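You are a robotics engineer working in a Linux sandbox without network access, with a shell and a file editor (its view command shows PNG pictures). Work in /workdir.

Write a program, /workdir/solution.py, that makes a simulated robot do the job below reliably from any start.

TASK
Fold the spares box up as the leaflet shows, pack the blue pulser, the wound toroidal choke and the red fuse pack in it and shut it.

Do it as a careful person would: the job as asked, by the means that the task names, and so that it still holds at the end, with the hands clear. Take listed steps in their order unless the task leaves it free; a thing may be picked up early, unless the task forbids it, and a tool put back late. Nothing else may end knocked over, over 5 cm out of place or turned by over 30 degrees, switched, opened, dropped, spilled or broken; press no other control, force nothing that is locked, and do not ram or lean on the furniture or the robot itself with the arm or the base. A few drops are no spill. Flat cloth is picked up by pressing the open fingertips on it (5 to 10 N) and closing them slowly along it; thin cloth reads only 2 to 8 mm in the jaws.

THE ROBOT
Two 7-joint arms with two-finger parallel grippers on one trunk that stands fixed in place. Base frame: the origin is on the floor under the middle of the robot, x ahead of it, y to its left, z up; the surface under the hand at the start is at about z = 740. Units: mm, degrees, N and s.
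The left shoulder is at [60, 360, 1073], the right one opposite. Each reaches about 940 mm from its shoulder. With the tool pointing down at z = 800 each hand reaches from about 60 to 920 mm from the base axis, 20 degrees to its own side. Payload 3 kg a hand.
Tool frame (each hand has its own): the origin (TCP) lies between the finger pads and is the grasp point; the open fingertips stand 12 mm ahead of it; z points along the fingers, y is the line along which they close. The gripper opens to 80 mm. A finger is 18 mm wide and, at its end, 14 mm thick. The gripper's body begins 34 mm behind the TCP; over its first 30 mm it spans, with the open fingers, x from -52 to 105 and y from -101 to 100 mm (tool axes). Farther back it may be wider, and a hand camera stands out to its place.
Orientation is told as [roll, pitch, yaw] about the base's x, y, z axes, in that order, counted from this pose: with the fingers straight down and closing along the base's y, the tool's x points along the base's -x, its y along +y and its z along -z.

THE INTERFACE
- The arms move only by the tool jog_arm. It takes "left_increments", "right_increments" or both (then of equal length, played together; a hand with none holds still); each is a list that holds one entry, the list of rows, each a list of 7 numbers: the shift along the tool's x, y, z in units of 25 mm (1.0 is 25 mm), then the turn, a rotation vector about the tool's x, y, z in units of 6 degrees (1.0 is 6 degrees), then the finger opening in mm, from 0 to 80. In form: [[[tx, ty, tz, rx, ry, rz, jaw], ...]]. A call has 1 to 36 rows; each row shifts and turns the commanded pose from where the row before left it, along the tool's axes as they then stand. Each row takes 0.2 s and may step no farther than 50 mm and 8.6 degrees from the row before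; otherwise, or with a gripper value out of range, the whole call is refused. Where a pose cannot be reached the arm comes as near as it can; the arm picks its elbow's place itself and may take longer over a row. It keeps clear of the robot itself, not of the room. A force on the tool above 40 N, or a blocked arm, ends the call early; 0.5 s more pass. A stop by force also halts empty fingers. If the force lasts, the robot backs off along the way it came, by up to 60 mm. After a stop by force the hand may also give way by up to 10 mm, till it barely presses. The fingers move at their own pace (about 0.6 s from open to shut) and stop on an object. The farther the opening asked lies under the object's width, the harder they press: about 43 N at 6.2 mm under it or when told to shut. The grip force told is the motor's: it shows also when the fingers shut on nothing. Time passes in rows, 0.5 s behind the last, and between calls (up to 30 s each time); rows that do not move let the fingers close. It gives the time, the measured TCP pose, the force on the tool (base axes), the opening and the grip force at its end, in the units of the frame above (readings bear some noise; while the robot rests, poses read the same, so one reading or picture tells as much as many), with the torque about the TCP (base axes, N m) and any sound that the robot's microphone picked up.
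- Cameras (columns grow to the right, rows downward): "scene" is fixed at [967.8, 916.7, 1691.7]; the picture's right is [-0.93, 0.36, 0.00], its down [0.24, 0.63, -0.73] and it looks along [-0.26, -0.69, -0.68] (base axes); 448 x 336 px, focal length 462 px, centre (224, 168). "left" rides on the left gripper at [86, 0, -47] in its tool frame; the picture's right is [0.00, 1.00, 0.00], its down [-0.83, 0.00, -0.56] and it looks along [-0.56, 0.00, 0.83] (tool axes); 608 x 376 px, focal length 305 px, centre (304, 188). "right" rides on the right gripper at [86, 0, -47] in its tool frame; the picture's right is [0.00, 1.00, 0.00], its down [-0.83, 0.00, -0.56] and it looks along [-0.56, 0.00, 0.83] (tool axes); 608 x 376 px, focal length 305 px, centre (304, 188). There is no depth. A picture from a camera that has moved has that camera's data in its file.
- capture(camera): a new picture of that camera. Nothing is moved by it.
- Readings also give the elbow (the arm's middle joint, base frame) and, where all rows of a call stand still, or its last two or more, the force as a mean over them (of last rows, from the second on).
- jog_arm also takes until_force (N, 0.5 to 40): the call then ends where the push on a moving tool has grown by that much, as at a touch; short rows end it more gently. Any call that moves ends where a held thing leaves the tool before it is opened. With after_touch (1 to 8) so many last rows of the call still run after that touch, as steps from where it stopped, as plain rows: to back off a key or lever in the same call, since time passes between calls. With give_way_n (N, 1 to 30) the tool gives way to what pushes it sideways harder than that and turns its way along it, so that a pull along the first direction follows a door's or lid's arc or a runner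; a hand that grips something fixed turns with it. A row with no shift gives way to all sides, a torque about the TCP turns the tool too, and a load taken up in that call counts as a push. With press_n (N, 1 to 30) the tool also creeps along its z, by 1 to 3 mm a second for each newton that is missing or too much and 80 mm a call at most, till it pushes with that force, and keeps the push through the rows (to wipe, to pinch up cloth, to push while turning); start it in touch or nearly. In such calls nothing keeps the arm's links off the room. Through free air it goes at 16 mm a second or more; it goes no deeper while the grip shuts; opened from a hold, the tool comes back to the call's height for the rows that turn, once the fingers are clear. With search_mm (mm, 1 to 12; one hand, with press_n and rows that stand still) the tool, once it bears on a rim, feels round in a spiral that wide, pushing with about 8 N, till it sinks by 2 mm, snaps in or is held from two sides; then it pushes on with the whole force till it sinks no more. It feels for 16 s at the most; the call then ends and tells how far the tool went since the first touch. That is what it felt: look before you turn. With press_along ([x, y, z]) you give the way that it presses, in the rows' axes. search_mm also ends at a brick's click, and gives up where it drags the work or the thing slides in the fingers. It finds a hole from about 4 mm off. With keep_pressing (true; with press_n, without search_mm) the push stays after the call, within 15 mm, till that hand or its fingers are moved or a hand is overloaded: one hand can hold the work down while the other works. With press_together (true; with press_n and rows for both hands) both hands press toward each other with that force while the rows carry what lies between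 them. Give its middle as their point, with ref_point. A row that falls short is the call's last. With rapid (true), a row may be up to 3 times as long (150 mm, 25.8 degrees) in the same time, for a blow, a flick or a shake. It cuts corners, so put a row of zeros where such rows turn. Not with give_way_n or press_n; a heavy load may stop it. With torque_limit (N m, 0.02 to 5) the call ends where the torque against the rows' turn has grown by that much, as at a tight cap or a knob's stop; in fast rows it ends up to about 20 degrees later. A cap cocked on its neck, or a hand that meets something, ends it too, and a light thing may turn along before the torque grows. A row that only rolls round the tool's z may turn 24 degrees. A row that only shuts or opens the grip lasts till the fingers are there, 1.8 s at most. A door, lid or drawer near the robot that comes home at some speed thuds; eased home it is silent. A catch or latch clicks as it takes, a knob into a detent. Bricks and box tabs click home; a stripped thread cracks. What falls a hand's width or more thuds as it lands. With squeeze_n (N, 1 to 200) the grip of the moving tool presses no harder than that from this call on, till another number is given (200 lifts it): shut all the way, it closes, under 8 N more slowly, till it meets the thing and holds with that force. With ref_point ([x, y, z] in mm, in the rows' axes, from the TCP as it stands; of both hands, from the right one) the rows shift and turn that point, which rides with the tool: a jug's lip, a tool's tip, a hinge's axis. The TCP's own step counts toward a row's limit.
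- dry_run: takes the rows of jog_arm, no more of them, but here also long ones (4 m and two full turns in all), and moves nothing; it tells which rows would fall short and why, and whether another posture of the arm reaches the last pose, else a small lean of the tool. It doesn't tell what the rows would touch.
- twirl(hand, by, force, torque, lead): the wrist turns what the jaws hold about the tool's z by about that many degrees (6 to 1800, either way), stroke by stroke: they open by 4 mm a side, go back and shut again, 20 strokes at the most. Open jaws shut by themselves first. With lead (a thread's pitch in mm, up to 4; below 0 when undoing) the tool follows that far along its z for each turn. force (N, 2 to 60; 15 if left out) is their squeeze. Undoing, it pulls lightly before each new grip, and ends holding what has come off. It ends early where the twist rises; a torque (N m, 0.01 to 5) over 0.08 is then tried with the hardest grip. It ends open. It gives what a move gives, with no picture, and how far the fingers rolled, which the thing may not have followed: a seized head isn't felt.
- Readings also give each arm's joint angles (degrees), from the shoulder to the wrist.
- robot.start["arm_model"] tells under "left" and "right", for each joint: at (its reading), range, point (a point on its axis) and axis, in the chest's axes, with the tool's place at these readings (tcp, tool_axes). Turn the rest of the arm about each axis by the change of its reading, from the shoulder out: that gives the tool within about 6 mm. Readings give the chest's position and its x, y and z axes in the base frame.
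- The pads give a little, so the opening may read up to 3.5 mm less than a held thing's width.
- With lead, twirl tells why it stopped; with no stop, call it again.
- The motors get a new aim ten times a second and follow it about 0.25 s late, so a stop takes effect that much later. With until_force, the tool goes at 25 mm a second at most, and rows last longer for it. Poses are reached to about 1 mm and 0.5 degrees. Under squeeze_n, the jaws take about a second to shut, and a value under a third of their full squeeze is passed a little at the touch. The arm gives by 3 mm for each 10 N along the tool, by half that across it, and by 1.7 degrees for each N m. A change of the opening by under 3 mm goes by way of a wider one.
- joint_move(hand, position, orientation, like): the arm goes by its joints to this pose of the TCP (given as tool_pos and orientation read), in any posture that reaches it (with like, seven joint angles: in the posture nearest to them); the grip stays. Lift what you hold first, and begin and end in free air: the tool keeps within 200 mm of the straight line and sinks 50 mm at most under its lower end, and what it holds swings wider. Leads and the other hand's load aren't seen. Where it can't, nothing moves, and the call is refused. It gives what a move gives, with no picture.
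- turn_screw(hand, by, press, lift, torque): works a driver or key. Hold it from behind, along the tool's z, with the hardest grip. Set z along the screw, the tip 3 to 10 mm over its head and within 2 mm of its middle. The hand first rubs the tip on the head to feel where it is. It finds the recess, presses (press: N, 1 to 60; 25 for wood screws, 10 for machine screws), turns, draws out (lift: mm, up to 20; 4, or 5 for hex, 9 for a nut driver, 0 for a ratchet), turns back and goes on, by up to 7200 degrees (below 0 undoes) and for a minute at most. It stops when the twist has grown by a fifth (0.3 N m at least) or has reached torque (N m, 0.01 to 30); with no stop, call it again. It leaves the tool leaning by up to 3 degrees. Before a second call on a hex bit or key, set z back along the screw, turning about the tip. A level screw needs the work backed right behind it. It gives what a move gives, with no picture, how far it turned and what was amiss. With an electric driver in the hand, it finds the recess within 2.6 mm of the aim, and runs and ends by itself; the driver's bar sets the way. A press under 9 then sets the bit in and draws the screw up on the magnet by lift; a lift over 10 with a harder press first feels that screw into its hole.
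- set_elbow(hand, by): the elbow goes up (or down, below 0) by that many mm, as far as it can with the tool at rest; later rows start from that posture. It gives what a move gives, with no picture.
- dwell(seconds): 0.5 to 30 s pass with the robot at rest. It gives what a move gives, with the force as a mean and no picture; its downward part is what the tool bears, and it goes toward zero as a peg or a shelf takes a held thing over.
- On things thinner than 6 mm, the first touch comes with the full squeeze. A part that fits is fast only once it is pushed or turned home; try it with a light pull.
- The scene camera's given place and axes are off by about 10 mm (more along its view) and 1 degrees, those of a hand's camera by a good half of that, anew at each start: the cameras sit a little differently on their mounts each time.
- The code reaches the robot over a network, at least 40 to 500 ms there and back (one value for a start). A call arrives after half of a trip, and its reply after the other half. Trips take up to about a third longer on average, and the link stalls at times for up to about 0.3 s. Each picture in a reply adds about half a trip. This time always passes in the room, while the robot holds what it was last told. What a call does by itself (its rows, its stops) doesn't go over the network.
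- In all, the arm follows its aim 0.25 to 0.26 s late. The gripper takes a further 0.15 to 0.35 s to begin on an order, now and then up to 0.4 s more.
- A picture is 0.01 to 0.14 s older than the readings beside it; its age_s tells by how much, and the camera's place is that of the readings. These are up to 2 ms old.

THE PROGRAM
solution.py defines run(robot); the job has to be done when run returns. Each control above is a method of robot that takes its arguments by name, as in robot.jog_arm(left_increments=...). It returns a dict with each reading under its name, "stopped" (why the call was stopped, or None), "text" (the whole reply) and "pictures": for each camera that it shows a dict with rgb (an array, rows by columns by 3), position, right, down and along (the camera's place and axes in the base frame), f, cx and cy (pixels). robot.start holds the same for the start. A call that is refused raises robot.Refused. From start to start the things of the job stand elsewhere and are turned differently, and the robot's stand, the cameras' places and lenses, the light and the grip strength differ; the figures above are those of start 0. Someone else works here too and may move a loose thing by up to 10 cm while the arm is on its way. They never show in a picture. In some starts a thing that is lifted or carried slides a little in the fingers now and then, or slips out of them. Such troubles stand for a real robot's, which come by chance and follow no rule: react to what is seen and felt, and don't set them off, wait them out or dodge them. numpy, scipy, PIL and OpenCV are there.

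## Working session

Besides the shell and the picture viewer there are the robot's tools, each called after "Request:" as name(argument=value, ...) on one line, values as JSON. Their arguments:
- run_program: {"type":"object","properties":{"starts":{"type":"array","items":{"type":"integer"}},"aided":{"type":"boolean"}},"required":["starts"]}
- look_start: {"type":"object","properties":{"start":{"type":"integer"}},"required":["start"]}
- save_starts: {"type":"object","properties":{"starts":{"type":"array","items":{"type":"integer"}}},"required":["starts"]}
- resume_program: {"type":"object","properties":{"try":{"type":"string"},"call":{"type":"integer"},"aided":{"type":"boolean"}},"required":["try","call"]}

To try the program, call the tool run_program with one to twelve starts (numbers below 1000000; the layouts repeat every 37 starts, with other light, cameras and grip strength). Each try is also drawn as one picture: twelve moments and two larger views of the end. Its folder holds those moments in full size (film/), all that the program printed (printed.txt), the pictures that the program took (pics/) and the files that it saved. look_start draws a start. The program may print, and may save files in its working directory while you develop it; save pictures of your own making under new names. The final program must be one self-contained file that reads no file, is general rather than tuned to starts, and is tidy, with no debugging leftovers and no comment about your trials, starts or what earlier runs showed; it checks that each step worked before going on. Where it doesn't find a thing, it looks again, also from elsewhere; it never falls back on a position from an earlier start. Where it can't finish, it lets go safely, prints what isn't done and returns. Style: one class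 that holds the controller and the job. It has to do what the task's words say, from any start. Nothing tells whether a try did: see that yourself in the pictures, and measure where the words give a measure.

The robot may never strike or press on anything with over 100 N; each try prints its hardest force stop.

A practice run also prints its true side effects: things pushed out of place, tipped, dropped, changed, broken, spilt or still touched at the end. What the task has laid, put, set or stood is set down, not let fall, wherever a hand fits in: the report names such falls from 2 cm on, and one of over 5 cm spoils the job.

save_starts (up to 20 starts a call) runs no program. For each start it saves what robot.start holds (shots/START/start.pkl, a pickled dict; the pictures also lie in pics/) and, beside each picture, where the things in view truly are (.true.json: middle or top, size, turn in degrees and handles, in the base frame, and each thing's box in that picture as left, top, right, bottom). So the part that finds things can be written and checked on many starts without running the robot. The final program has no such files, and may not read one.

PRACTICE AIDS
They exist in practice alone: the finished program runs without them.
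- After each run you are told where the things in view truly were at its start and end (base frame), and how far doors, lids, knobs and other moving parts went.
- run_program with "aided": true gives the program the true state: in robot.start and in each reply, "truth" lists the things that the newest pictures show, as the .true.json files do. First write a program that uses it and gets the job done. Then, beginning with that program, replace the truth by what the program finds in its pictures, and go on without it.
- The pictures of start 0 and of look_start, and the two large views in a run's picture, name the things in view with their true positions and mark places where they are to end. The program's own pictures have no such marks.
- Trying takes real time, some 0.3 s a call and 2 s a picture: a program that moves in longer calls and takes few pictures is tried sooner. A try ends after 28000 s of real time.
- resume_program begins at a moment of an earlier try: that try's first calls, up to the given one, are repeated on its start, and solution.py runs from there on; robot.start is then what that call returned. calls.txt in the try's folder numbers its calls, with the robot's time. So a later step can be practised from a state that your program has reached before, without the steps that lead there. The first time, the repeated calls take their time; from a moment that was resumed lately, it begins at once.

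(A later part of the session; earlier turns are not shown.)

```bash
cd /workdir && cat src/a_head.py src/b_motion.py src/e_run.py
```

```text
"""Folds the spares box up, packs the three parts into it and shuts it.

The job is planned in the box frame: its origin lies on the table under the middle of the box's
floor, y points to the lid and z up. The "lid hand" works from the +y and -x sides and the "tray
hand" from the -y and +x sides; x is mirrored where that keeps the arms from crossing.

A hand's pose is [x, y, z, az, lx, ly, jaw]: the point between the fingertips, the azimuth of its
camera, the lean of its wrist toward x and y, and the opening. Units are mm, degrees and N.
"""
import contextlib
import itertools
import re

import cv2
import numpy as np
from scipy.optimize import differential_evolution
from scipy.spatial.transform import Rotation

HANDS = ('left', 'right')
CAMERAS = (*HANDS, 'scene')
BACKDROP, INNER_FACE, OUTER_FACE = range(3)
FINGER_ROW = 284  # the fingers fill a hand's picture from here down
GOOD_FIT, POOR_FIT = .66, .55  # shares of the box's edges that the pictures bear out
CAMERA_SPREAD = (5, 5, 5, .7, .7, .7, 2.5)
POSE = ('x', 'y', 'z', 'az', 'lx', 'ly', 'jaw')
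TABLE = 740.0
SHOULDER = {'left': np.array([60., 360, 1073]), 'right': np.array([60., -360, 1073])}
MID_AZIMUTH = {'left': 97., 'right': 263.}  # the middle of each wrist's range
ARM_CRAMPED, ARM_SPAN = 275.0, 708.0  # from shoulder to wrist, nearly folded and nearly stretched
HIGH_Z = 260.0  # fingertips at this height keep the gripper above the leaflet
PARKING = {'left': ((430, 340, 1040), (440, 430, 1040)), 'right': ((470, -170, 1030), (530, -260, 1250))}
FINGER = 9.0  # half a finger's width
FINGER_END = 14.0  # a fingertip's thickness
SKIM = 0.9  # height at which a fingertip meets the edge of flat card

# The blank's creases, and the widths of the panels beyond them.
SIDE_X, SIDE_WIDTH = 81.5, 48.3
WING_X, WING_WIDTH = 77.0, 39.5
FLAP_Y, FLAP_WIDTH = 275.2, 39.8
EAR_Y, WALL_Y, TOP_Y, INNER_Y = 75.7, 79.1, 127.2, 133.8
CARD = 3.0

# Each panel's parent, outward azimuth and outline from its crease on. Only the half at +x is given.
HALF_BLANK = {
    'floor': (None, 90, [(SIDE_X, -WALL_Y), (SIDE_X, WALL_Y)]),
    'front wall': ('floor', -90, [(83, -WALL_Y), (83, -TOP_Y)]),
    'wall top': ('front wall', -90, [(78.5, -TOP_Y), (78.5, -INNER_Y)]),
    'inner wall': ('wall top', -90, [(78.5, -INNER_Y), (75.5, -180)]),
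    'back wall': ('floor', 90, [(SIDE_X, WALL_Y), (SIDE_X, TOP_Y)]),
    'lid': ('back wall', 90, [(WING_X, TOP_Y), (WING_X, FLAP_Y)]),
    'flap': ('lid', 90, [(72, FLAP_Y), (61, 315)]),
    '{} side': ('floor', 0, [(SIDE_X, -EAR_Y), (129.8, -EAR_Y), (129.8, EAR_Y), (SIDE_X, EAR_Y)]),
    '{} front ear': ('{} side', -90, [(84.7, -EAR_Y), (84.7, -135), (118, -135), (127.8, -116), (127.8, -EAR_Y)]),
    '{} back ear': ('{} side', 90, [(84.7, EAR_Y), (84.7, 131), (118, 131), (127.8, 112), (127.8, EAR_Y)]),
    '{} wing': ('lid', 0, [(WING_X, 132), (92, 137), (105, 152), (116.5, 174), (116.5, 254), (WING_X, 270)]),
}

FRONT, BACK = ('front wall', 'wall top', 'inner wall'), ('back wall', 'lid', 'flap')

# The angles at which a panel may come to rest.
RANGES = {'floor': (0, 0), 'side': (0, 115), 'front ear': (-45, 115), 'back ear': (-45, 115),
          'front wall': (0, 93), 'wall top': (0, 95), 'inner wall': (0, 125),
          'back wall': (0, 92), 'lid': (-5, 120), 'wing': (0, 125), 'flap': (0, 110)}

# Size of each part, and its place in the box with the camera's azimuth there.
PULSER, CHOKE, FUSES = 'blue pulser', 'wound toroidal choke', 'red fuse pack'
PARTS = {PULSER: (46, 55, 21), CHOKE: (42, 42, 20), FUSES: (52, 30, 20)}
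PLACES = {PULSER: (20, -25, -90), CHOKE: (26, 41, -90), FUSES: (-39, 12, 180)}
FLAT = (0, 0, 0)
TIPPED = {part: [(104, 0, 0), (-104, 0, 0), (180, 0, 0)] if part == CHOKE else [(90, 0, 0), (0, 90, 0)] for part in PARTS}

# The leaflet's printed face, from the middle of its foot; it leans back toward +y.
LEAFLET = np.array([(-210, 0, 0), (210, 0, 0), (210, 134, 265), (-210, 134, 265)], float)

# The gripper's body, its camera and the wrist: spans in the tool's x and y and in height over the fingertips.
HAND_BOXES = [((-27, 27), (-100, 100), (46, 115)), ((-52, 105), (-25, 25), (52, 100)), ((-52, 52), (-52, 52), (115, 280))]


def vec(*values):
    return np.array(values, float)


def unit(v):
    return v / np.linalg.norm(v)


def cos(degrees):
    return np.cos(np.radians(degrees))


def sin(degrees):
    return np.sin(np.radians(degrees))


def heading(degrees):
    return vec(cos(degrees), sin(degrees))


def azimuth(v):
    return np.degrees(np.arctan2(v[1], v[0]))


def wrap(angle, middle=0.0):
    return (angle - middle + 180) % 360 - 180 + middle


def ramp(value, nought, one):
    return np.clip((value - nought) / (one - nought), 0, 1)


def sample(image, pixels):
    return cv2.remap(image.astype(np.float32, copy=False), pixels.astype(np.float32), None, cv2.INTER_LINEAR,
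                     borderMode=cv2.BORDER_REPLICATE)


def rotation(rotvec):
    return cv2.Rodrigues(np.radians(np.asarray(rotvec, float)))[0]


def along_outline(corners, spacing):
    """Points along a closed outline, and the outline's direction at each."""
    points, directions = [], []
    for start, end in zip(corners, np.roll(corners, -1, 0)):
        count = int(np.linalg.norm(end - start) / spacing) + 1
        points += [start + (end - start) * (i + .5) / count for i in range(count)]
        directions += [unit(end - start)] * count
    return np.array(points), np.array(directions)


def rectangle(centre, yaw, size, z):
    corners = np.array([(-1, -1, 0), (1, -1, 0), (1, 1, 0), (-1, 1, 0)]) * size / 2
    return corners @ rotation((0, 0, yaw)).T + (*centre[:2], z)


def whole_blank():
    """Each panel's parent, a point on its crease, the crease's direction and the outline in the card's middle plane."""
    panels = {}
    for name, (parent, az, half) in HALF_BLANK.items():
        for word, side in (('left', -1), ('right', 1)):
            corners = half if '{}' in name else half + [(-x, y) for x, y in half[::-1]]
            outline = np.array([(side * x, y, CARD / 2) for x, y in corners])
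            panels[name.format(word)] = parent and parent.format(word), outline[0], vec(sin(az), -side * cos(az), 0), outline
    return panels


def edge_samples(outline):
    """Pairs of close points along the edges of both faces."""
    points, directions = along_outline(outline, 7)
    pairs = np.stack([points, points + directions], 1)
    return np.concatenate([pairs + (0, 0, side * CARD / 2) for side in (-1, 1)])


PANELS = whole_blank()
ANGLE_LIMITS = np.array([RANGES[re.sub('left |right ', '', name)] for name in PANELS], float)
EDGE_SAMPLES = {name: edge_samples(panel[3]) for name, panel in PANELS.items()}
CHOKE_RING = np.array([(*radius * heading(az), z) for radius, z in ((16, -2), (18, 2), (16, 6), (12, 8)) for az in range(0, 360, 20)])


def lowest(cost, bounds, guess, effort):
    guess = np.clip(guess, bounds[:, 0] + 1e-6, bounds[:, 1] - 1e-6)
    return differential_evolution(cost, bounds, x0=guess, popsize=7, maxiter=effort, tol=0, polish=False, seed=0).x


def prepared(camera, picture):
    """A picture, cut off above the fingers, with the colour maps that the fits use."""
    rgb = picture['rgb'][:FINGER_ROW if camera in HANDS else None]
    red, green, blue = np.moveaxis(np.log(cv2.GaussianBlur(rgb.astype(np.float32), (0, 0), .9) + 6), 2, 0)
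    warmth, tint = red - blue, green - (red + blue) / 2
    greyish = (abs(warmth) < .3) & (abs(tint) < .1)
    if greyish.any():
        warmth, tint = warmth - np.percentile(warmth[greyish], 25), tint - np.median(tint[greyish])
    brown = ramp(warmth, .25, .42) * ramp(tint, -.08, -.02) * ramp(tint, .28, .2)
    step = 9 if camera in HANDS else 5
    grid = np.mgrid[4:rgb.shape[1]:step, 4:rgb.shape[0]:step].reshape(2, -1).T
    return dict(picture, camera=camera, position=vec(*picture['position']),
                axes=np.column_stack([picture[key] for key in ('right', 'down', 'along')]),
                light=green, warmth=warmth, grid=grid, brown=cv2.blur(brown, (5, 5))[grid[:, 1], grid[:, 0]],
                black=(green < np.median(green) - 1.1) & (abs(warmth) < .35),
                colours=dict(zip(PARTS, (warmth < -.4, tint > .11 + abs(warmth - .1) / 14, (tint < -.2) & (warmth > .35)))))


def coloured_points(part, tilt, eye):
    """Points whose hull is what an eye sees of a part's colour, both from the part's middle.

    The pulser's ends are black. So is the choke's base, which counts when it may hide the ring.
    """
    signs, half = np.array(list(itertools.product((-1, 1), repeat=3))), vec(*PARTS[part]) / 2
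    if part == CHOKE:
        return CHOKE_RING if tilt == FLAT else np.r_[CHOKE_RING, signs * (21, 21, 2.5) - (0, 0, 7.5)]
    if part == PULSER:
        return signs[(signs * eye > (half[0] + np.linalg.norm(eye) / 9, np.inf, 0)).any(1)] * (half - (0, 1.5, 0))
    return signs * half


def to(x=None, y=None, z=None, **more):
    """A waypoint in the box frame; what it leaves out stays as it is. n is its least number of rows."""
    return {key: value for key, value in dict(x=x, y=y, z=z, **more).items() if value is not None}


class BoxPacker:
    def __init__(self, robot):
        self.robot = robot
        self.reading = robot.start
        self.aim = {hand: self.measured(hand) for hand in HANDS}
        self.origin, self.yaw, self.mirror = vec(0, 0, TABLE), 0.0, 1
        self.lid_hand, self.tray_hand = HANDS
        self.first_origin = self.origin
        self.angle = dict.fromkeys(PANELS, 0.0)
        self.free_z = HIGH_Z
        self.parts, self.leaflet, self.carrier = {}, None, None
        self.camera_fix = {camera: np.zeros(7) for camera in CAMERAS}  # shift, turn, per cent of focal length

    # ------------------------------------------------------------------ frames

    @property
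    def box_axes(self):
        return rotation((0, 0, self.yaw)) * (self.mirror, 1, 1)

    @staticmethod
    def tool_axes(pose):
        return rotation((-pose[5], pose[4], 0)) @ rotation((0, 0, pose[3])) * (1, -1, -1)

    def other(self, hand):
        return HANDS[1 - HANDS.index(hand)]

    def measured(self, hand):
        axes = Rotation.from_euler('xyz', self.reading[hand + '_orientation'], degrees=True).as_matrix()
        axes = axes * (-1, 1, -1)
        up = -axes[:, 2]
        lean = heading(azimuth(up)) * np.degrees(np.arctan2(np.hypot(*up[:2]), up[2]))
        camera = azimuth(rotation((lean[1], -lean[0], 0)) @ axes[:, 0])
        return vec(*(self.reading[hand + '_tool_pos'] - 12 * up), wrap(camera, MID_AZIMUTH[hand]), *lean,
                   np.clip(self.reading[hand + '_width'], 0, 80))

    def in_box(self, pose):
        axes = self.box_axes.T
        return vec(*axes @ (pose[:3] - self.origin), azimuth(axes[:2, :2] @ heading(pose[3])),
                   *axes[:2, :2] @ pose[4:6], pose[6])

    def in_base(self, hand, pose):
        axes = self.box_axes
        camera = wrap(azimuth(axes[:2, :2] @ heading(pose[3])), MID_AZIMUTH[hand])
        return vec(*(axes @ pose[:3] + self.origin), camera, *axes[:2, :2] @ pose[4:6], pose[6])

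    def resolve(self, hand, waypoint, before=None):
        """The pose in the base frame that a waypoint stands for."""
        local = self.in_box(self.aim[hand] if before is None else before)
        return self.in_base(hand, vec(*(waypoint.get(key, value) for key, value in zip(POSE, local))))

    def waypoint(self, pose):
        return dict(zip(POSE, self.in_box(pose)))

    def place(self, hand):
        return self.in_box(self.measured(hand))

    def force(self, hand):
        return self.box_axes.T @ self.reading[hand + '_force']

    def wrist(self, hand, pose):
        axes = self.tool_axes(pose)
        top = pose[:3] - 222 * axes[:, 2]
        return top + 88 * unit(axes[:, :2] @ axes[:, :2].T @ (SHOULDER[hand] - top))

    def stretch(self, hand, pose):
        return np.linalg.norm(self.wrist(hand, pose) - SHOULDER[hand])

    def within_reach(self, hand, waypoint):
        """The waypoint, drawn in if it is far from the shoulder, or lowered if it is so close that the elbow would stick out."""
        pose = self.resolve(hand, waypoint)
        inward = (SHOULDER[hand] - pose[:3])[:2]
        if abs(inward[1]) > 135:
            pose[2] = min(pose[2], TABLE + max(135, np.linalg.norm(inward) - 190))
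        while self.stretch(hand, pose) > ARM_SPAN:
            pose[:2] += 4 * unit(inward)
        return dict(waypoint, **to(*self.in_box(pose)[:3]))

    def lid_is_far(self):
        return self.box_axes[:2, 1] @ self.origin[:2] > 0

    def share_work(self):
        """The lid goes to the hand on the side that it points to. In doubt, the left hand takes the far end."""
        lidward = heading(self.yaw + 90)
        if self.lid_is_far():
            lid_is_left = lidward @ heading(azimuth(self.origin) + 83) > 0
        else:
            lid_is_left = self.origin[1] - 300 * lidward[1] < -60
        self.lid_hand, self.tray_hand = HANDS if lid_is_left else HANDS[::-1]
        self.mirror = 1 if lid_is_left == self.lid_is_far() else -1

    # ------------------------------------------------------------------ motion

    def interpolate(self, hand, waypoints, before=None):
        pose, poses = self.aim[hand] if before is None else before, []
        for waypoint in waypoints:
            goal = self.resolve(hand, waypoint, pose)
            step = goal - pose
            rows = np.ceil(max(np.linalg.norm(step[:3]) / 40, np.linalg.norm(step[3:6]) / 7.5, waypoint.get('n', 1)))
            poses += [vec(*(pose + step * i / rows)[:6], goal[6]) for i in range(1, int(rows) + 1)]
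            pose = goal
        return poses

    def increments(self, pose, poses):
        rows = []
        for goal in poses:
            old, new = self.tool_axes(pose), self.tool_axes(goal)
            shift = goal[:3] - pose[:3] - 12 * (new[:, 2] - old[:, 2])
            turn = Rotation.from_matrix(old.T @ new).as_rotvec(degrees=True)
            rows.append(vec(*old.T @ shift / 25, *turn / 6, goal[6]).tolist())
            pose = goal
        return [rows]

    def jog(self, tracks, **options):
        rows = {hand + '_increments': self.increments(self.aim[hand], poses) for hand, poses in tracks.items()}
        self.reading = self.robot.jog_arm(**rows, **options)
        self.aim.update({hand: poses[-1].copy() for hand, poses in tracks.items()})
        text = self.reading['text']
        if self.reading['stopped'] or 'out of reach' in text:
            for hand in HANDS:
                self.aim[hand][:6] = self.measured(hand)[:6]
        return text

    def move(self, paths, resumes=2, **options):
        """Leads the hands through their waypoints together, going on after a passing jolt. Returns what was told."""
        tracks = {hand: self.interpolate(hand, waypoints) for hand, waypoints in paths.items()}
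        told = ''
        while any(tracks.values()):
            rows = max(map(len, tracks.values()))
            tracks = {hand: poses + poses[-1:] * (rows - len(poses)) for hand, poses in tracks.items()}
            before = {hand: self.aim[hand].copy() for hand in HANDS}
            text = self.jog({hand: poses[:36] for hand, poses in tracks.items()}, **options)
            told += text
            stop = self.reading['stopped'] or ''
            short = [hand for hand, poses in tracks.items() if np.linalg.norm((poses[:36][-1] - self.aim[hand])[:3]) > 6]
            if not stop and not short:
                tracks = {hand: poses[36:] for hand, poses in tracks.items()}
                continue
            if resumes and re.search('the other arm|arm on something outside', text):
                for hand in HANDS:
                    self.raise_elbow(hand, -30, 400 if 'the other arm' in text else 40)
            elif resumes and not stop and re.search('joint [13] at its end', text):
                self.reading = self.robot.set_elbow(hand=short[0], by=-50)
            elif not resumes or not stop or 'blocked' in stop:
                raise InterruptedError('a hand was stopped' if stop else 'a hand could not reach its place')
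            resumes, options = resumes - 1, {}
            row = re.search(r'row (\d+)', stop or text)
            done = max(0, (int(row.group(1)) if row else min(rows, 36)) - 2)
            for hand in HANDS:
                rest = ([before[hand]] + tracks[hand])[done:] if hand in tracks else [before[hand]]
                tracks[hand] = [self.aim[hand] + (rest[0] - self.aim[hand]) * i / 4 for i in (1, 2, 3)] + rest
        return told

    def go(self, hand, *waypoints, **options):
        return self.move({hand: waypoints}, **options)

    def travel(self, hand, *waypoints):
        """Moves a hand through free air. Near the shoulder the elbow swings out, so it is put back every few rows."""
        poses = self.interpolate(hand, waypoints)
        while poses:
            rows = 3 if min(self.stretch(hand, pose) for pose in poses[:12]) < 480 else 12
            self.go(hand, *map(self.waypoint, poses[:rows]), resumes=0)
            poses = poses[rows:]
            if self.aim[hand][2] > TABLE + 125:
                self.untwist(hand)

    def raise_elbow(self, hand, least, most):
        """Raises an elbow that has swung outward by less or more than that."""
        outward = unit(np.cross((0, 0, SHOULDER[hand][1]), self.wrist(hand, self.aim[hand]) - SHOULDER[hand]))
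        if not least < (self.reading[hand + '_elbow'] - SHOULDER[hand]) @ outward < most:
            self.reading = self.robot.set_elbow(hand=hand, by=100)

    def untwist(self, hand):
        """Turns back an arm that has rolled about itself, since its elbow would swing wide or a joint come to its end."""
        swing, lift, upper_roll, bend, fore_roll, tilt, _ = self.reading[hand + '_joint angles']
        if abs(upper_roll) > 25 or abs(fore_roll) > 35:
            sense, az = -np.sign(SHOULDER[hand][1]), azimuth(self.wrist(hand, self.aim[hand]) - SHOULDER[hand])
            like = vec(sense * az, lift * cos(swing - sense * az), 0, max(45, bend), 0, tilt * cos(fore_roll),
                       sense * (az + 180 - self.aim[hand][3]))
            with contextlib.suppress(self.robot.Refused):
                self.reading = self.robot.joint_move(hand=hand, position=self.reading[hand + '_tool_pos'],
                                                     orientation=self.reading[hand + '_orientation'], like=like.tolist())

    def upward(self, hand):
        return to(z=max(self.within_reach(hand, to(z=self.free_z))['z'], self.aim[hand][2] - TABLE), n=3)

    def rise(self):
        try:
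            self.move({hand: [self.upward(hand)] for hand in HANDS})
        except InterruptedError:
            back = {hand: self.aim[hand] + vec(*25 * unit(SHOULDER[hand] - self.aim[hand][:3]), 0, 0, 0, 0) for hand in HANDS}
            self.move({hand: [to(*self.in_box(back[hand])[:3], n=3), self.upward(hand)] for hand in HANDS})

    def station(self, places, height=None):
        """Brings both hands above new places. Where one has to turn, they first make room for each other."""
        for hand in HANDS:
            self.untwist(hand)
        places = {hand: self.within_reach(hand, dict(place, z=height or self.free_z)) for hand, place in places.items()}
        goals = {hand: self.resolve(hand, places[hand]) for hand in HANDS}
        paths = {hand: [self.upward(hand)] for hand in HANDS}
        steps = [goals[hand] - self.aim[hand] for hand in HANDS]
        if any(abs(step[3]) > 20 or step[2] < -50 for step in steps):
            rows = int(max(max(abs(step[3]) / 7, np.linalg.norm(step[:3]) / 35) for step in steps)) + 1
            for poses, n in ((self.aim, 4), (goals, rows)):
                local = {hand: self.in_box(poses[hand]) for hand in HANDS}
                apart = unit(vec(-1, 1))
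                lack = max(0, 250 - (local[self.lid_hand] - local[self.tray_hand])[:2] @ apart)
                for hand, share in ((self.lid_hand, .5), (self.tray_hand, -.5)):
                    x, y = local[hand][:2] + apart * lack * share
                    via = to(x, y, max(self.free_z, places[hand]['z'], self.upward(hand)['z']), az=local[hand][3], lx=0, ly=0, n=n)
                    paths[hand].append(self.within_reach(hand, via))
        self.move({hand: paths[hand] + [dict(places[hand], n=4)] for hand in HANDS})
        for hand in HANDS:
            self.untwist(hand)
            self.aim[hand][:6] += .4 * (self.measured(hand) - self.aim[hand])[:6]
        return places

    def hold_and_reach(self, worker, start, hold, height=CARD, press=20):
        """The worker goes down to its start while the other hand pins the card to the table."""
        holder = self.other(worker)
        self.station({worker: start, holder: hold})
        self.move({worker: [dict(start, z=70)], holder: [dict(hold, z=70)]})
        for hand in HANDS:
            self.untwist(hand)
        touch = height + FINGER * sin(np.hypot(hold['lx'], hold['ly']))
        self.move({worker: [dict(start, z=start['z'] + 9, n=2), to(z=start['z'] + 3, n=3), to(z=start['z'], n=4)],
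                   holder: [dict(hold, z=touch + 8, n=2), to(z=touch + 1, n=3), to(z=touch - press / 2.3, n=4)]})
        if self.force(holder)[2] < .8 * press:
            self.bear_on(holder, lambda depth: to(z=touch - depth), vec(0, 0, 1), press / 2.3 + 2.5, press - 1)

    def skim_table(self, hand, dip):
        """Brings the fingertips' lowest corner, dip under their middle, to just above the table top."""
        for _ in range(4):
            z = self.place(hand)[2] - dip
            if z < 1.4 and self.force(hand)[2] < 3:
                return
            self.aim[hand][2] += z - SKIM if z >= 1.4 else -.7
            self.go(hand, to(z=SKIM + dip, n=max(1, int(z * 1.5))))

    def bear_on(self, hand, waypoint_at, away, depth, push):
        """Pushes deeper until the card pushes back along `away`; returns the depth that it took."""
        lack = 0
        for _ in range(3):
            depth += min(2.5, lack / 1.5)
            self.go(hand, dict(waypoint_at(depth), n=4), to(n=2), resumes=4)
            lack = push - self.force(hand) @ away
            if lack < 2.5:
                break
        return depth

def run(robot):
    BoxPacker(robot).run()
```

```bash
cd /workdir && sed -n 252,272p src/d_job.py; dev/G 108_start151 180 200; echo; dev/G 108_start157 175 190
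```

```text
        self.station({hand: dict(at(now, 0), y=at(now, 0)['y'] + 8, az=180, jaw=60),
                      holder: to(SIDE_X, -51, az=-90, lx=0, ly=-hold_lean, jaw=40)})
        self.move({hand: [to(z=at(now, 0)['z'], n=5), at(now, 0, jaw=0, n=6)],
                   holder: [to(z=33, n=5), to(jaw=0, n=6), to(z=26, n=3)]})
        self.free_z = 200.0
        with contextlib.suppress(InterruptedError):  # a swing that is cut short still has to be eased back
            self.go(hand, *(at(a, top_lean * ramp(a, 25, top)) for a in np.linspace(now + 6, top, 19)), to(n=17), resumes=1)
        pose = self.place(hand)
        back = [at(*stage) for stage in np.linspace((azimuth(pose[1:3] - (WALL_Y, 0)) - 9, -pose[5]), (14, 47), 17)]
        self.go(hand, *back, to(n=11), *back[:-6:-1], at(34, 36, n=3), at(30, 12, n=6), to(jaw=60, n=4), to(z=self.free_z, n=3))
        self.go(holder, to(z=33, n=2), to(jaw=40, n=3))

    def fold_lid(self):
        self.bring_in_reach(self.slide_tray, [(-134, 200, 180, 0, 0), (-15, 332, 90, -14, 0)],
                            [(134, 200, 0, 0, -12), (47, 192, 0, 16, 0), (0, -EAR_Y, 0, 0, 0)], -70, 0)
        self.step('folding the flap', lambda: self.angle['flap'] > 52,
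                  lambda: self.fold_panel('flap', 112, 15, (53, -103), 11), {'flap': 64})
        room = self.crowding(0)
        for wing, lean, hold_at in (('left wing', 11 + 5 * room, (124, -8 - 25 * room)), ('right wing', 11, (-124, 22 * room))):
            self.step('folding a wing', lambda: self.angle[wing] > 87,
#180 pick t432 A[130. 332.6 40.1] F[0 -1 1] w80 |
#181 pick t434 A[145.9 341.6 8.7] F[1 0 0] w80 | 
#182 pick t436 A[145.8 341.4 8.] F[0 0 0] w55 | 
#183 travel t439 A[118.9 29.9 102.5] F[-1 0 -1] w55 | 
#184 travel t442 A[121.4 31.5 101.] F[-1 0 0] w55 |
#185 travel t444 A[122.3 30.6 29.4] F[0 -1 -1] w55 | 
#186 transfer t447 A[121.7 31. 6.4] F[-1 0 4] w55 | 
#187 transfer t450 A[122.4 32.1 76.4] F[-1 0 0] w65 | 
#188 part pulser True [-1.6 1.2 -0.6] least0.6
#189 rise t452 A[121.8 32.3 132.4] F[0 -1 0] w65 | 
#191 fit // q0.68 err[0.7 -0.4 0.] FL35/26
#191 part pulser True [0.3 5. 1.4] least0.86
#191 part choke True [0.7 -0.9 -3.] least0.86
#191 part pack True [-0.7 -0.1 -1.3] least0.86
#192 station t461 A[-48.7 284.5 130.3] F[0 0 -1] w60 B[82.2 -53.3 131.4] F[0 0 0] w40 | box=[-1 0]-0t0
#193 raise_lid t464 A[-46.6 276.9 21.4] F[0 -1 0] w0 B[85.2 -50.5 32.4] F[2 -3 15] w2 | box=[3 1]-0t0
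#194 raise_lid t472 A[-46.7 49.6 216.9] F[0 0 0] w0 | box=[4 1]-0t1
#195 raise_lid t480 A[-46.8 232.7 127.8] F[0 0 0] w0 | box=[3 2]-0t1
#196 raise_lid t484 A[-46.8 246.8 200.9] F[0 0 0] w60 | 
#197 raise_lid t486 B[84.6 -51.3 32.9] F[0 -1 -1] w40 | box=[4 0]-0t0
#198 rise t488 B[85.4 -53.3 201.8] F[0 0 0] w40 | 

#175 raise_lid t514 B[81.3 -50. 32.4] F[0 0 0] w40 | box=[0 -1]0t0
#176 rise t516 B[81.1 -50.3 198.6] F[0 1 0] w40 |
#179 fit q0.84 err[1. -0.6 -0.3] 
#179 part pulser True [2.2 1.5 0.6] least0.86
#180 joint_move right [-6. 2. 33. 143. 41. 15. -63.]
#181 station t526 A[-46.5 284.1 200.9] F[0 0 -1] w60 B[80.7 -50.7 198.1] F[1 -1 0] w40 | box=[-1 0]0t0
#182 joint_move right [-6. 2. 33. 143. 41. 15. -64.]
#183 raise_lid t531 A[-47.8 275.2 20.7] F[0 0 0] w0 B[81.2 -50.7 33.9] F[-1 -1 20] w3 | box=[-1 -1]0t0
#184 raise_lid t536 A[-47.3 89.9 215.9] F[0 1 -1] w0 | // left hand out of reach, approached as far as the arm can: row 19 (row 19: the arm would meet the other arm; shor
left q[27. 9. 11. 124. -25. 50. 17.] e[166. 288. 1371.] right q[-12. 36. 41. 138. 44. -13. -80.] e[303. -362. 1290.]
#185 raise_lid t544 A[-45.3 230.5 126.5] F[0 -1 0] w0 | 
#186 raise_lid t549 A[-44.9 245.8 199.8] F[1 0 -1] w60 | 
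#187 raise_lid t551 B[80.3 -50.7 24.3] F[0 0 1] w40 | box=[0 -5]-1t0
#188 rise t553 B[81. -52.2 191.3] F[0 0 0] w40 |
```

```bash
cd /workdir && cat src/c_vision.py
```

```text
    # ------------------------------------------------------------------ seeing the box

    def panel_frames(self, angles):
        """For each panel, the axes and shift that take it from the flat blank to its place in the base frame."""
        frames = {}
        for name, (parent, point, axis, _) in PANELS.items():
            turn, (axes, shift) = rotation(axis * angles[name]), frames[parent] if parent else (self.box_axes, self.origin)
            frames[name] = axes @ turn, axes @ (point - turn @ point) + shift
        return frames

    def outlines(self, angles):
        return {name: PANELS[name][3] @ axes.T + shift for name, (axes, shift) in self.panel_frames(angles).items()}

    def look(self, camera):
        return prepared(camera, self.robot.capture(camera=camera)['pictures'][camera])

    def camera(self, view):
        """A view's eye, axes and focal length, with the corrections found for its camera."""
        fix = self.camera_fix[view['camera']]
        return view['position'] + view['axes'] @ fix[:3], view['axes'] @ rotation(fix[3:6]), view['f'] * (1 + fix[6] / 100)

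    def project(self, view, points):
        eye, axes, focal = self.camera(view)
        seen = (points - eye) @ axes
        return focal * seen[..., :2] / np.maximum(seen[..., 2:], 1) + (view['cx'], view['cy'])

    def rays(self, view, pixels):
        eye, axes, focal = self.camera(view)
        return eye, (pixels - (view['cx'], view['cy'])) / focal @ axes[:, :2].T + axes[:, 2]

    def cast(self, frames, eye, rays):
        """How far each ray goes till it meets the box, and what it meets: BACKDROP, INNER_FACE or OUTER_FACE."""
        depth, face = np.full(len(rays), np.inf), np.full(len(rays), BACKDROP)
        for name, (axes, shift) in frames.items():
            corners = PANELS[name][3] @ axes.T + shift - eye
            walls = np.cross(corners, np.roll(corners, 1, 0))
            inside = np.flatnonzero((walls * np.sign(walls[0] @ corners[1]) @ rays.T > 0).all(0))
            height = corners[0] @ axes[:, 2]
            distance = height / (rays[inside] @ axes[:, 2])
            nearer = distance < depth[inside]
            depth[inside[nearer]], face[inside[nearer]] = distance[nearer], INNER_FACE if height < 0 else OUTER_FACE
        return depth, face

    def estimate(self):
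        return np.concatenate([self.origin[:2], [self.yaw, *self.angle.values()], *self.camera_fix.values()])

    def assume(self, estimate):
        self.origin, self.yaw = vec(*estimate[:2], TABLE), estimate[2]
        self.angle = dict(zip(PANELS, estimate[3:]))
        self.camera_fix = dict(zip(CAMERAS, estimate[3 + len(PANELS):].reshape(len(CAMERAS), -1)))

    def mismatch(self, views):
        """In how many grid points the pictures and the estimate differ about where the card's brown side shows."""
        frames = self.panel_frames(self.angle)
        return sum(abs((self.cast(frames, *self.rays(view, view['grid']))[1] == INNER_FACE) - view['brown']).sum()
                   for view in views)

    def search(self, views, shift, turn, panels, effort):
        """Seeks the box within this shift and turn of its last place, with these panels anywhere in their ranges."""
        start = self.estimate()
        free = [0, 1, 2] + [3 + list(PANELS).index(panel) for panel in panels]
        bounds = np.r_[start[:3, None] + np.outer((shift, shift, turn), (-1, 1)), ANGLE_LIMITS][free]

        def cost(values):
            estimate = start.copy()
            estimate[free] = values
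            self.assume(estimate)
            return self.mismatch(views) + 8 * np.sum(abs(values - start[free]) / np.ptp(bounds, axis=1))

        return cost(lowest(cost, bounds, start[free], effort))

    def edge_points(self):
        return np.concatenate([EDGE_SAMPLES[name] @ axes.T + shift for name, (axes, shift) in self.panel_frames(self.angle).items()])

    def edge_offsets(self, view, points, blur):
        """For pairs of points along edges: the normal in the picture, the way to the edge seen there, and its weight."""
        pixels = self.project(view, points)
        normals = (pixels[:, 1] - pixels[:, 0])[:, ::-1] * (1, -1)
        normals /= np.linalg.norm(normals, axis=1, keepdims=True) + 1e-9
        steps = np.arange(-2.5 * blur - 1, 2.5 * blur + 1.1, .5)
        lines = pixels[:, :1] + steps[:, None] * normals[:, None]
        light, warmth = (np.gradient(sample(view[key], lines), .5, axis=1) for key in ('light', 'warmth'))
        contrast = np.hypot(light, 1.5 * warmth)
        peaks = (contrast[:, 1:-1] > contrast[:, :-2]) & (contrast[:, 1:-1] >= contrast[:, 2:])
        weights = peaks * ramp(contrast[:, 1:-1], .012, .1) * np.exp(-.5 * (steps[1:-1] / blur) ** 2)
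        total = weights.sum(1)
        return normals, weights @ steps[1:-1] / (total + 1e-9), total / (total + .15)

    def in_sight(self, view, points, margin=3):
        pixels, eye = self.project(view, points), self.camera(view)[0]
        framed = ((pixels > margin) & (pixels < vec(*view['light'].shape[::-1]) - margin)).all(1)
        return framed & (self.cast(self.panel_frames(self.angle), eye, points - eye)[0] > .999)

    def refine(self, views, spread, blurs):
        """Draws the box's edges onto those in the pictures. Returns the misfit, and the share of edges that the hands see."""
        start, free = self.estimate(), np.flatnonzero(spread)
        for blur in blurs:
            estimate, points = self.estimate(), self.edge_points()
            shown = [self.in_sight(view, points[:, 0]) for view in views]
            found = [self.edge_offsets(view, points, blur) for view in views]

            def across(trial):
                self.assume(trial)
                moved = self.edge_points()[:, 0]
                return np.concatenate([(self.project(view, moved) * edges[0]).sum(1) for view, edges in zip(views, found)])

            slopes = (np.array([across(estimate + .1 * nudge) for nudge in np.eye(len(start))[free]]) - across(estimate)) / .1
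            offsets, weights = (np.concatenate([edges[i] for edges in found]) for i in (1, 2))
            weighted = slopes * weights * np.concatenate(shown) / (2 * blur) ** 2
            stiffness = spread[free] ** -2.
            estimate[free] += np.linalg.solve(weighted @ slopes.T + np.diag(stiffness),
                                              weighted @ offsets + stiffness * (start - estimate)[free])
            estimate[3:3 + len(PANELS)] = np.clip(estimate[3:3 + len(PANELS)], *ANGLE_LIMITS.T)
            self.assume(estimate)
        close = weights[np.concatenate([seen & (view['camera'] in HANDS) for view, seen in zip(views, shown)])]
        return np.sum(.8 - weights[np.concatenate(shown)]), close.sum() / (len(close) + 5)

    def find_blank(self, views):
        """Seeks the flat blank all over the table."""
        found = []
        for self.yaw in (0, 90, 180, 270):
            self.origin = vec(580, 0, TABLE)
            found.append((self.search(views, 280, 55, (), 12), self.yaw, self.origin))
        _, self.yaw, self.origin = min(found, key=lambda option: option[0])

    def calibrate(self, views):
        spread = np.r_[30, 30, 5, np.zeros(len(PANELS)), np.outer((1, 1, 2), CAMERA_SPREAD).ravel()]
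        return self.refine(views, spread, (14, 12, 10, 8, 8, 6, 6, 4, 4, 3, 3, 2, 2, 1.5, 1.5))[1]

    def fit_box(self, views, expected, reaches):
        """Fits the box, within each (shift, turn) of its last place, from how it was and from how it should be now.

        Returns the share of edges that the best fit finds.
        """
        before, fits = self.estimate(), []
        guesses = [({}, ()), (expected, ()), (expected, expected)] if expected else [({}, ())]
        for (shift, turn), (angles, free) in itertools.product(reaches, guesses):
            self.assume(before)
            self.angle.update(angles)
            self.search(views, shift, turn, free, 20 if free or shift > 10 else 6)
            loose = [12 if name in expected else 5 if abs(angle) > 8 else .5 for name, angle in self.angle.items()]
            spread = np.r_[5, 5, 2, 0, loose[1:], np.zeros(7 * len(CAMERAS))]
            misfit, share = self.refine(views, spread, (9, 7, 5, 5, 4, 3, 3, 2, 2, 1.5))
            fits.append((self.mismatch(views) + misfit, share, self.estimate()))
        _, share, estimate = min(fits, key=lambda fit: fit[0])
        self.assume(estimate)
        return share

    def look_from(self, height, lid_place, tray_place):
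        places = {self.lid_hand: lid_place, self.tray_hand: tray_place}
        self.station({hand: dict(place, lx=0, ly=0, jaw=80) for hand, place in places.items()}, height)
        return [self.look(hand) for hand in HANDS]

    def look_along(self):
        x = self.stagger() + 20
        return self.look_from(HIGH_Z, to(-x, 125, az=90), to(x, -115, az=-90))

    def look_over(self):
        """Pictures along and across the flat blank. The hands come in high, since the leaflet may stand under them."""
        def way_in(x, y, z):
            return to(z=max(z, LEAFLET[:, 2].max() + 30), n=3), to(*vec(x, y) * min(1, 280 / np.hypot(x, y)))

        self.move({hand: way_in(*self.place(hand)[:3]) for hand in HANDS})
        return self.look_along() + self.look_from(150.0, to(-130, 35, az=180), to(90, -35, az=0))

    # ------------------------------------------------------------------ seeing the other things

    def find_leaflet(self, views):
        """Seeks the rim of the leaflet's light face all around the box, first coarsely and then finely."""
        rim, directions = along_outline(LEAFLET, 40)
        inward = np.cross(unit(np.cross(directions[0], -directions[-1])), directions)
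        blank_faces = [cv2.morphologyEx(view['light'], cv2.MORPH_CLOSE, np.ones((5, 5))) for view in views]

        def best_place(yaw, places, gap):
            axes, score = rotation((0, 0, yaw)), np.zeros(len(places))
            for view, light in zip(views, blank_faces):
                inner, outer = (self.project(view, (places[:, None] + rim + inward * step) @ axes.T + self.origin) for step in (gap, -gap))
                framed = ((outer > 0) & (outer < light.shape[::-1])).all(2)
                rise = sample(light, inner) - sample(light, outer)
                score += (framed * np.clip(np.where(rim[:, 2] > 60, abs(rise) / 2, rise) - .04, -.1, .15)).sum(1)
            return score.max(), yaw, places[score.argmax()]

        yaw, place = 0, vec(0, 290, 0)
        for turns, (width, depth), gap in ((range(0, 360, 4), (300, 130), 14), (range(-5, 6), (27, 27), 5)):
            places = place + np.mgrid[-width:width:gap, -depth:depth:gap, :1].reshape(3, -1).T
            _, yaw, place = max((best_place(yaw + turn, places, gap) for turn in turns), key=lambda found: found[0])
        self.leaflet = (1.02 * LEAFLET + place - (0, 6, 0)) @ rotation((0, 0, yaw)).T + self.origin

    def blobs(self, view, part, tilt):
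        """For each patch of the part's colour and about its size: where it would lie, and its hull."""
        colour = view['colours'][part]
        shapes = np.uint8(colour | view['black'] if part == CHOKE and tilt != FLAT else colour)
        reach = 3 if view['camera'] == 'scene' else 9
        _, labels = cv2.connectedComponents(cv2.dilate(shapes, np.ones((reach, reach))))
        for label in np.unique(labels[colour]):
            hull = cv2.convexHull(cv2.findNonZero(shapes * (labels == label)))[:, 0]
            eye, ray = self.rays(view, (hull.min(0) + hull.max(0)) / 2)
            depth = (TABLE + 12 - eye[2]) / min(ray[2], -1e-3)
            spot = eye + depth * ray
            if np.linalg.norm(spot - self.first_origin) < 600 and 80 < cv2.contourArea(hull) * (depth / view['f']) ** 2 < 7000:
                boxed = (abs(self.box_axes.T @ (spot - self.origin)) < WALL_Y).all()
                yield vec(*spot[:2], TABLE + CARD * boxed), hull

    def fit_part(self, view, part, tilt, spot, hull):
        """The place and turn at which the part, tilted by this rotation, covers the hull best.

        Both are cast from the eye onto a map of the surface below, where what is hidden doesn't count.
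        Returns (share in common, centre, yaw, size).
        """
        size, (eye, rays) = abs(rotation(tilt).round()) @ PARTS[part], self.rays(view, hull)

        def mapped(sight):
            points = (eye - spot + sight * (spot[2] - eye[2]) / np.minimum(sight[:, 2:], -.05))[:, 1::-1] + 90
            return cv2.fillConvexPoly(np.zeros((180, 180), np.uint8), cv2.convexHull(np.int32(16 * points)), 1, shift=4) > 0

        def model(values):
            middle, axes = vec(*values[:2], spot[2] + size[2] / 2), rotation((0, 0, values[2])) @ rotation(tilt)
            return mapped(coloured_points(part, tilt, (eye - middle) @ axes) @ axes.T + middle - eye)

        def cost(values):
            covered = model(values)
            common, either, hidden, whole = map(np.count_nonzero, (covered & seen, covered & shown | seen, covered & ~shown, covered))
            return .15 * hidden / (whole + 1) - common / (either + 1)

        def around(guess, reach):
            return lowest(cost, guess[:, None] + np.outer(reach, (-1, 1)), guess, 20)

        seen = mapped(rays)
        shown = seen | self.in_sight(view, spot + np.mgrid[-90:90, -90:90, 2:3].reshape(3, -1).T, 0).reshape(seen.shape)
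        rough = around(vec(*spot[:2], 0), (24, 24, 110))
        best = min((around(rough + (0, 0, turn), (8, 8, 12)) for turn in (0, 90)), key=cost)
        centre = vec(*best[:2], spot[2])
        yaw = self.base_yaw(view, centre) if part == CHOKE and tilt == FLAT else best[2]
        return -cost(best) - .45 * np.mean(~shown[model(best)]) - .1 * (view['camera'] == 'scene'), centre, yaw, size

    def base_yaw(self, view, centre):
        """The turn of the choke's square black base."""
        def contrast(yaw):
            inner, outer = (along_outline(rectangle(centre, yaw, (side, side, 0), centre[2] + 2), side / 11.5)[0] for side in (37, 47))
            light = sample(view['light'], self.project(view, np.stack([inner, outer])))
            return np.clip(light[1] - light[0], 0, .8).sum()

        return max(range(0, 90, 2), key=contrast)

    def find_part(self, part, views, least):
        """Takes the part's place from the best picture of it, if its shape fits that well. It is likeliest to lie flat."""
        def fits(tilts, share):
            tried = (self.fit_part(view, part, tilt, *blob) for view in views for tilt in tilts for blob in self.blobs(view, part, tilt))
            return [fit for fit in tried if fit[0] > share]

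        found, needed = fits([FLAT], least), .77 if part == CHOKE else .92
        if max([least] + [fit[0] for fit in found]) < needed - .07:
            found += fits(TIPPED[part], needed)
        if found:
            self.parts[part] = max(found, key=lambda fit: fit[0])[1:]
        return bool(found)

    def seek(self, part):
        """Looks for a part with all cameras: at once, with the arms drawn back, and from over the box."""
        def draw_back():
            for hand in HANDS:
                self.park(hand)
                self.travel(hand, to(az=self.in_box(vec(0, 0, 0, 180, 0, 0, 0))[3]))

        def over_box():
            self.hover('left', vec(*self.origin[:2], TABLE + self.free_z, 180, 0, 0, 80))

        for move in (self.rise, draw_back, over_box):
            move()
            if self.find_part(part, [self.look(camera) for camera in CAMERAS], .5):
                return
        raise RuntimeError(f'finding the {part}')

    def locate(self, part, hand):
        if not self.find_part(part, [self.look(hand)], .6):
            self.seek(part)

    def find_all(self):
        """Finds the blank, sets the cameras right by it, and then finds the leaflet and the parts."""
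        views = [prepared(camera, picture) for camera, picture in self.reading['pictures'].items()]
        for _ in range(3):
            self.find_blank(views)
            self.calibrate(views)
            self.share_work()
            views += self.look_over()
            if self.calibrate(views) > GOOD_FIT:
                break
            views = [self.look(camera) for camera in CAMERAS]
            self.camera_fix = {camera: np.zeros(7) for camera in CAMERAS}
        else:
            raise RuntimeError('finding the blank')
        self.first_origin, self.free_z = self.origin, 130.0
        self.find_leaflet(views)
        for part in PARTS:
            self.find_part(part, views, .6)

    def survey(self, expected):
        """Finds the box again, farther off too if it has moved, and any part that is plainly in sight."""
        views = [self.look(camera) for camera in (CAMERAS if self.free_z > 150 else HANDS)]
        before, near, far = self.estimate(), (10, 4), (130, 35)
        if self.fit_box(views, expected, [near]) < GOOD_FIT:
            self.assume(before)
            views += [self.look('scene')] + self.look_along()
            if self.fit_box(views, expected, [near, far]) < POOR_FIT:
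                raise RuntimeError('finding the box again')
        for part in PARTS:
            self.find_part(part, views, .86)
```

```bash
cd /workdir && dev/G 108_start151 150 182 | cut -c1-220; echo; dev/G 108_start157 140 175 | cut -c1-220; cat dev/T
```

```text
#151 fit q0.83 err[-0.7 0.5 0.] 
#152 station t374 A[-48.1 234.6 130.4] F[0 0 0] w60 B[113.2 234.3 130.7] F[1 0 1] w0 | box=[1 0]-0t0
#153 hold_and_reach t376 B[112.8 233.8 68.9] F[-1 0 0] w0 A[-46.6 234.6 69.2] F[0 0 0] w60 |
#154 hold_and_reach t378 B[112.7 234.5 10.1] F[0 0 0] w0 A[-46.3 239.2 4.7] F[-1 1 18] w61 | box=[0 1]-0t0 FL=11
#155 fold_panel t381 B[131.8 234.2 4.1] F[-1 0 0] w0 | FL=9
#156 bear_on t382 B[125.3 233.8 4.3] F[11 0 0] w0 | RW=2
#157 lift_edge t385 B[115.5 234.3 28.1] F[8 -1 0] w0 | RW=39
#158 lift_edge t387 B[135. 234.1 5.2] F[0 0 1] w0 | box=[3 1]-0t0 RW=15
#159 fold_panel t395 B[52.1 235.1 9.7] F[1 0 4] w0 | box=[2 1]-0t0 RW=171
#160 fold_panel t400 B[132. 234.3 43.1] F[-1 0 -1] w0 | RW=98
#161 rise t402 A[-44.1 236.4 129.] F[0 0 -1] w60 B[133.3 235.4 131.3] F[0 0 -1] w0 | box=[2 -1]-0t0 FL=26
#163 fit // q0.82 err[-0. -0.1 0.2] FL36/26
#163 part pulser True [-0.8 -1.3 0.8] least0.86
#163 part choke True [-0.2 -0.1 9.] least0.86
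#164 travel t408 B[132. 235.9 131.3] F[0 0 0] w0 | box=[0 0]-0t0
#165 travel t409 B[131. 115.7 129.4] F[0 0 -1] w0 | 
#166 travel t410 B[133.3 -1.4 131.4] F[1 -1 0] w0 | 
#167 joint_move right [26. 19. 2. 127. 1. 21. -94.]
#168 travel t413 B[149.5 -111.2 131.3] F[0 -1 -1] w0 |
#169 travel t414 B[154.4 -146.9 210.4] F[0 0 0] w0 | 
#170 travel t416 B[172.2 -145.4 323.1] F[-1 1 -1] w0 | 
#171 travel t417 B[218.5 -143.6 416.9] F[0 0 0] w0 | 
#172 travel t418 B[264.3 -141.9 513.7] F[1 0 0] w0 | 
#173 travel t421 A[6.1 270.3 259.9] F[0 0 0] w75 | 
#174 joint_move left [7. 25. 8. 97. 11. 45. -112.]
#175 travel t426 A[84.2 321.2 260.4] F[1 1 0] w75 | 
#176 joint_move left [4. 40. 14. 78. 11. 41. -200.]
#177 travel t429 A[103.3 332.2 84.7] F[0 0 0] w75 |
#178 part pulser True [-0.7 -0.7 -0.6] least0.6
#179 travel t431 A[105.2 324.2 83.1] F[0 1 0] w80 | 
#180 pick t432 A[130. 332.6 40.1] F[0 -1 1] w80 |
#181 pick t434 A[145.9 341.6 8.7] F[1 0 0] w80 | 
#182 pick t436 A[145.8 341.4 8.] F[0 0 0] w55 | 

#141 fit q0.85 err[1.8 -0.4 0.7] 
#142 station t398 A[-112.5 219.9 130.2] F[0 0 0] w30 B[48.7 192.5 130.5] F[1 1 0] w60 | box=[-2 -1]-1t0
#143 hold_and_reach t400 A[-113.5 221. 71.3] F[0 1 0] w30 B[46.6 192.6 70.2] F[0 0 -1] w60 | 
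#144 hold_and_reach t403 A[-113.7 219.7 6.8] F[0 -1 0] w30 B[46.5 193. 5.3] F[-2 -5 16] w60 | box=[-1 1]-1t0
#145 bear_on t405 B[47. 193.9 5.] F[-3 -8 21] w60 | box=[-1 2]-1t0
#146 fold_panel t408 A[-132.1 219.4 1.] F[0 0 0] w30 | 
#147 bear_on t410 A[-123.9 220.4 0.4] F[-9 2 2] w30 | box=[1 2]-1t0
#148 bear_on t413 A[-122.7 220.9 0.6] F[-12 1 5] w30 | box=[2 3]-1t0
#149 lift_edge t415 A[-113.8 220.1 23.9] F[-12 0 4] w30 | box=[3 3]-1t0 LW=33
#150 lift_edge t418 A[-134.2 219.7 2.8] F[0 1 -1] w30 | box=[-2 3]-1t0 LW=11
#151 fold_panel t426 A[-53.6 219.5 7.4] F[-6 0 10] w30 | LW=172
#152 fold_panel t432 A[-132.1 220. 39.1] F[-1 0 0] w30 | LW=99
#153 rise t433 A[-131.3 219.1 131.2] F[-1 0 0] w30 B[40.1 190.9 127.9] F[0 -1 -1] w60 | box=[-4 3]-1t0
#155 fit q0.83 err[0.3 -0.5 0.1] 
#156 station t440 A[-46.8 251.5 129.6] F[1 -1 0] w60 B[113.2 234.3 128.2] F[-1 1 0] w0 | box=[-1 0]-0t0
#157 hold_and_reach t441 B[111.6 233.9 70.7] F[0 0 -1] w0 A[-47.2 249.2 69.3] F[-1 0 -1] w60 | 
#158 hold_and_reach t444 B[111.4 234.3 11.2] F[-1 1 -1] w0 A[-47.1 251.8 4.6] F[-3 -1 17] w60 | box=[2 -24]1t0 FL=0
#159 fold_panel t447 B[130.6 234.4 4.5] F[0 0 0] w0 | 
#160 skim_table t449 B[131.9 233.7 3.8] F[0 1 0] w0 | 
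#161 bear_on t451 B[125.2 233.7 5.3] F[12 -1 0] w0 | box=[1 -25]-0t0 RW=2
#162 lift_edge t454 B[115.1 233.1 29.] F[8 -2 1] w0 | box=[-1 -25]-0t0 RW=40
#163 lift_edge t456 B[132.9 234. 5.7] F[-1 0 -1] w0 | box=[2 -25]-0t0 RW=16
#164 fold_panel t464 B[52.3 234.2 9.9] F[4 -2 4] w0 | RW=171
#165 fold_panel t470 B[131.2 234.4 42.6] F[0 0 0] w0 | RW=99
#166 rise t472 A[-43.3 250.4 128.9] F[-1 0 -1] w60 B[131.9 235.9 129.] F[0 1 1] w0 | FL=18
#168 fit // q0.80 err[0.5 1.3 -0.3] FL33/18
#168 part pulser True [-1.4 -0.8 -1.4] least0.86
#169 station t484 A[-46.7 282.6 129.8] F[0 0 0] w60 B[81.6 -50.2 129.9] F[0 0 1] w40 | box=[0 -1]0t0
#170 joint_move right [-14. 16. 42. 143. 36. 2. -64.]
#171 raise_lid t490 A[-46.2 275.3 21.] F[0 1 0] w0 B[81.5 -50.1 33.] F[-3 -3 17] w2 |
#172 raise_lid t498 A[-46.5 87.2 216.4] F[0 0 0] w0 | 
#173 raise_lid t507 A[-46.5 231.1 126.9] F[-1 1 0] w0 | box=[1 0]0t0
#174 raise_lid t511 A[-45.8 244.9 199.9] F[0 0 0] w60 | 
#175 raise_lid t514 B[81.3 -50. 32.4] F[0 0 0] w40 | box=[0 -1]0t0
#!/usr/bin/env python3
# T run name: when a thing moved
import sys,glob,pickle,numpy as np
d=sorted(glob.glob(f'/workdir/runs/{sys.argv[1]}*'),key=len)[0]; last=None
L={int(l.split()[0][1:]):l for l in list(open(d+'/log.txt'))[::-1] if l[0]=='#'}
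for r in map(pickle.loads,pickle.load(open(d+'/records.pkl','rb'))):
    t=[v for k,v in r['T'].items() if sys.argv[2] in k and 'goal' not in k]
    if not t: continue
    t=t[0]; v=np.r_[t['centre'],t['yaw'],t.get('tilt',0)]; st=r['state']; a=np.radians(st['yaw']); u=(v[:3]-st['origin'])
    if last is None or abs(v-last).max()>3: print(r['n'],L.get(r['n'],'x x').split()[1],v.round(),'box',round(st['mirror']*(u[0]*np.cos(a)+u[1]*np.sin(a))),round(-u[0]*np.sin(a)+u[1]*np.cos(a))); last=v
```

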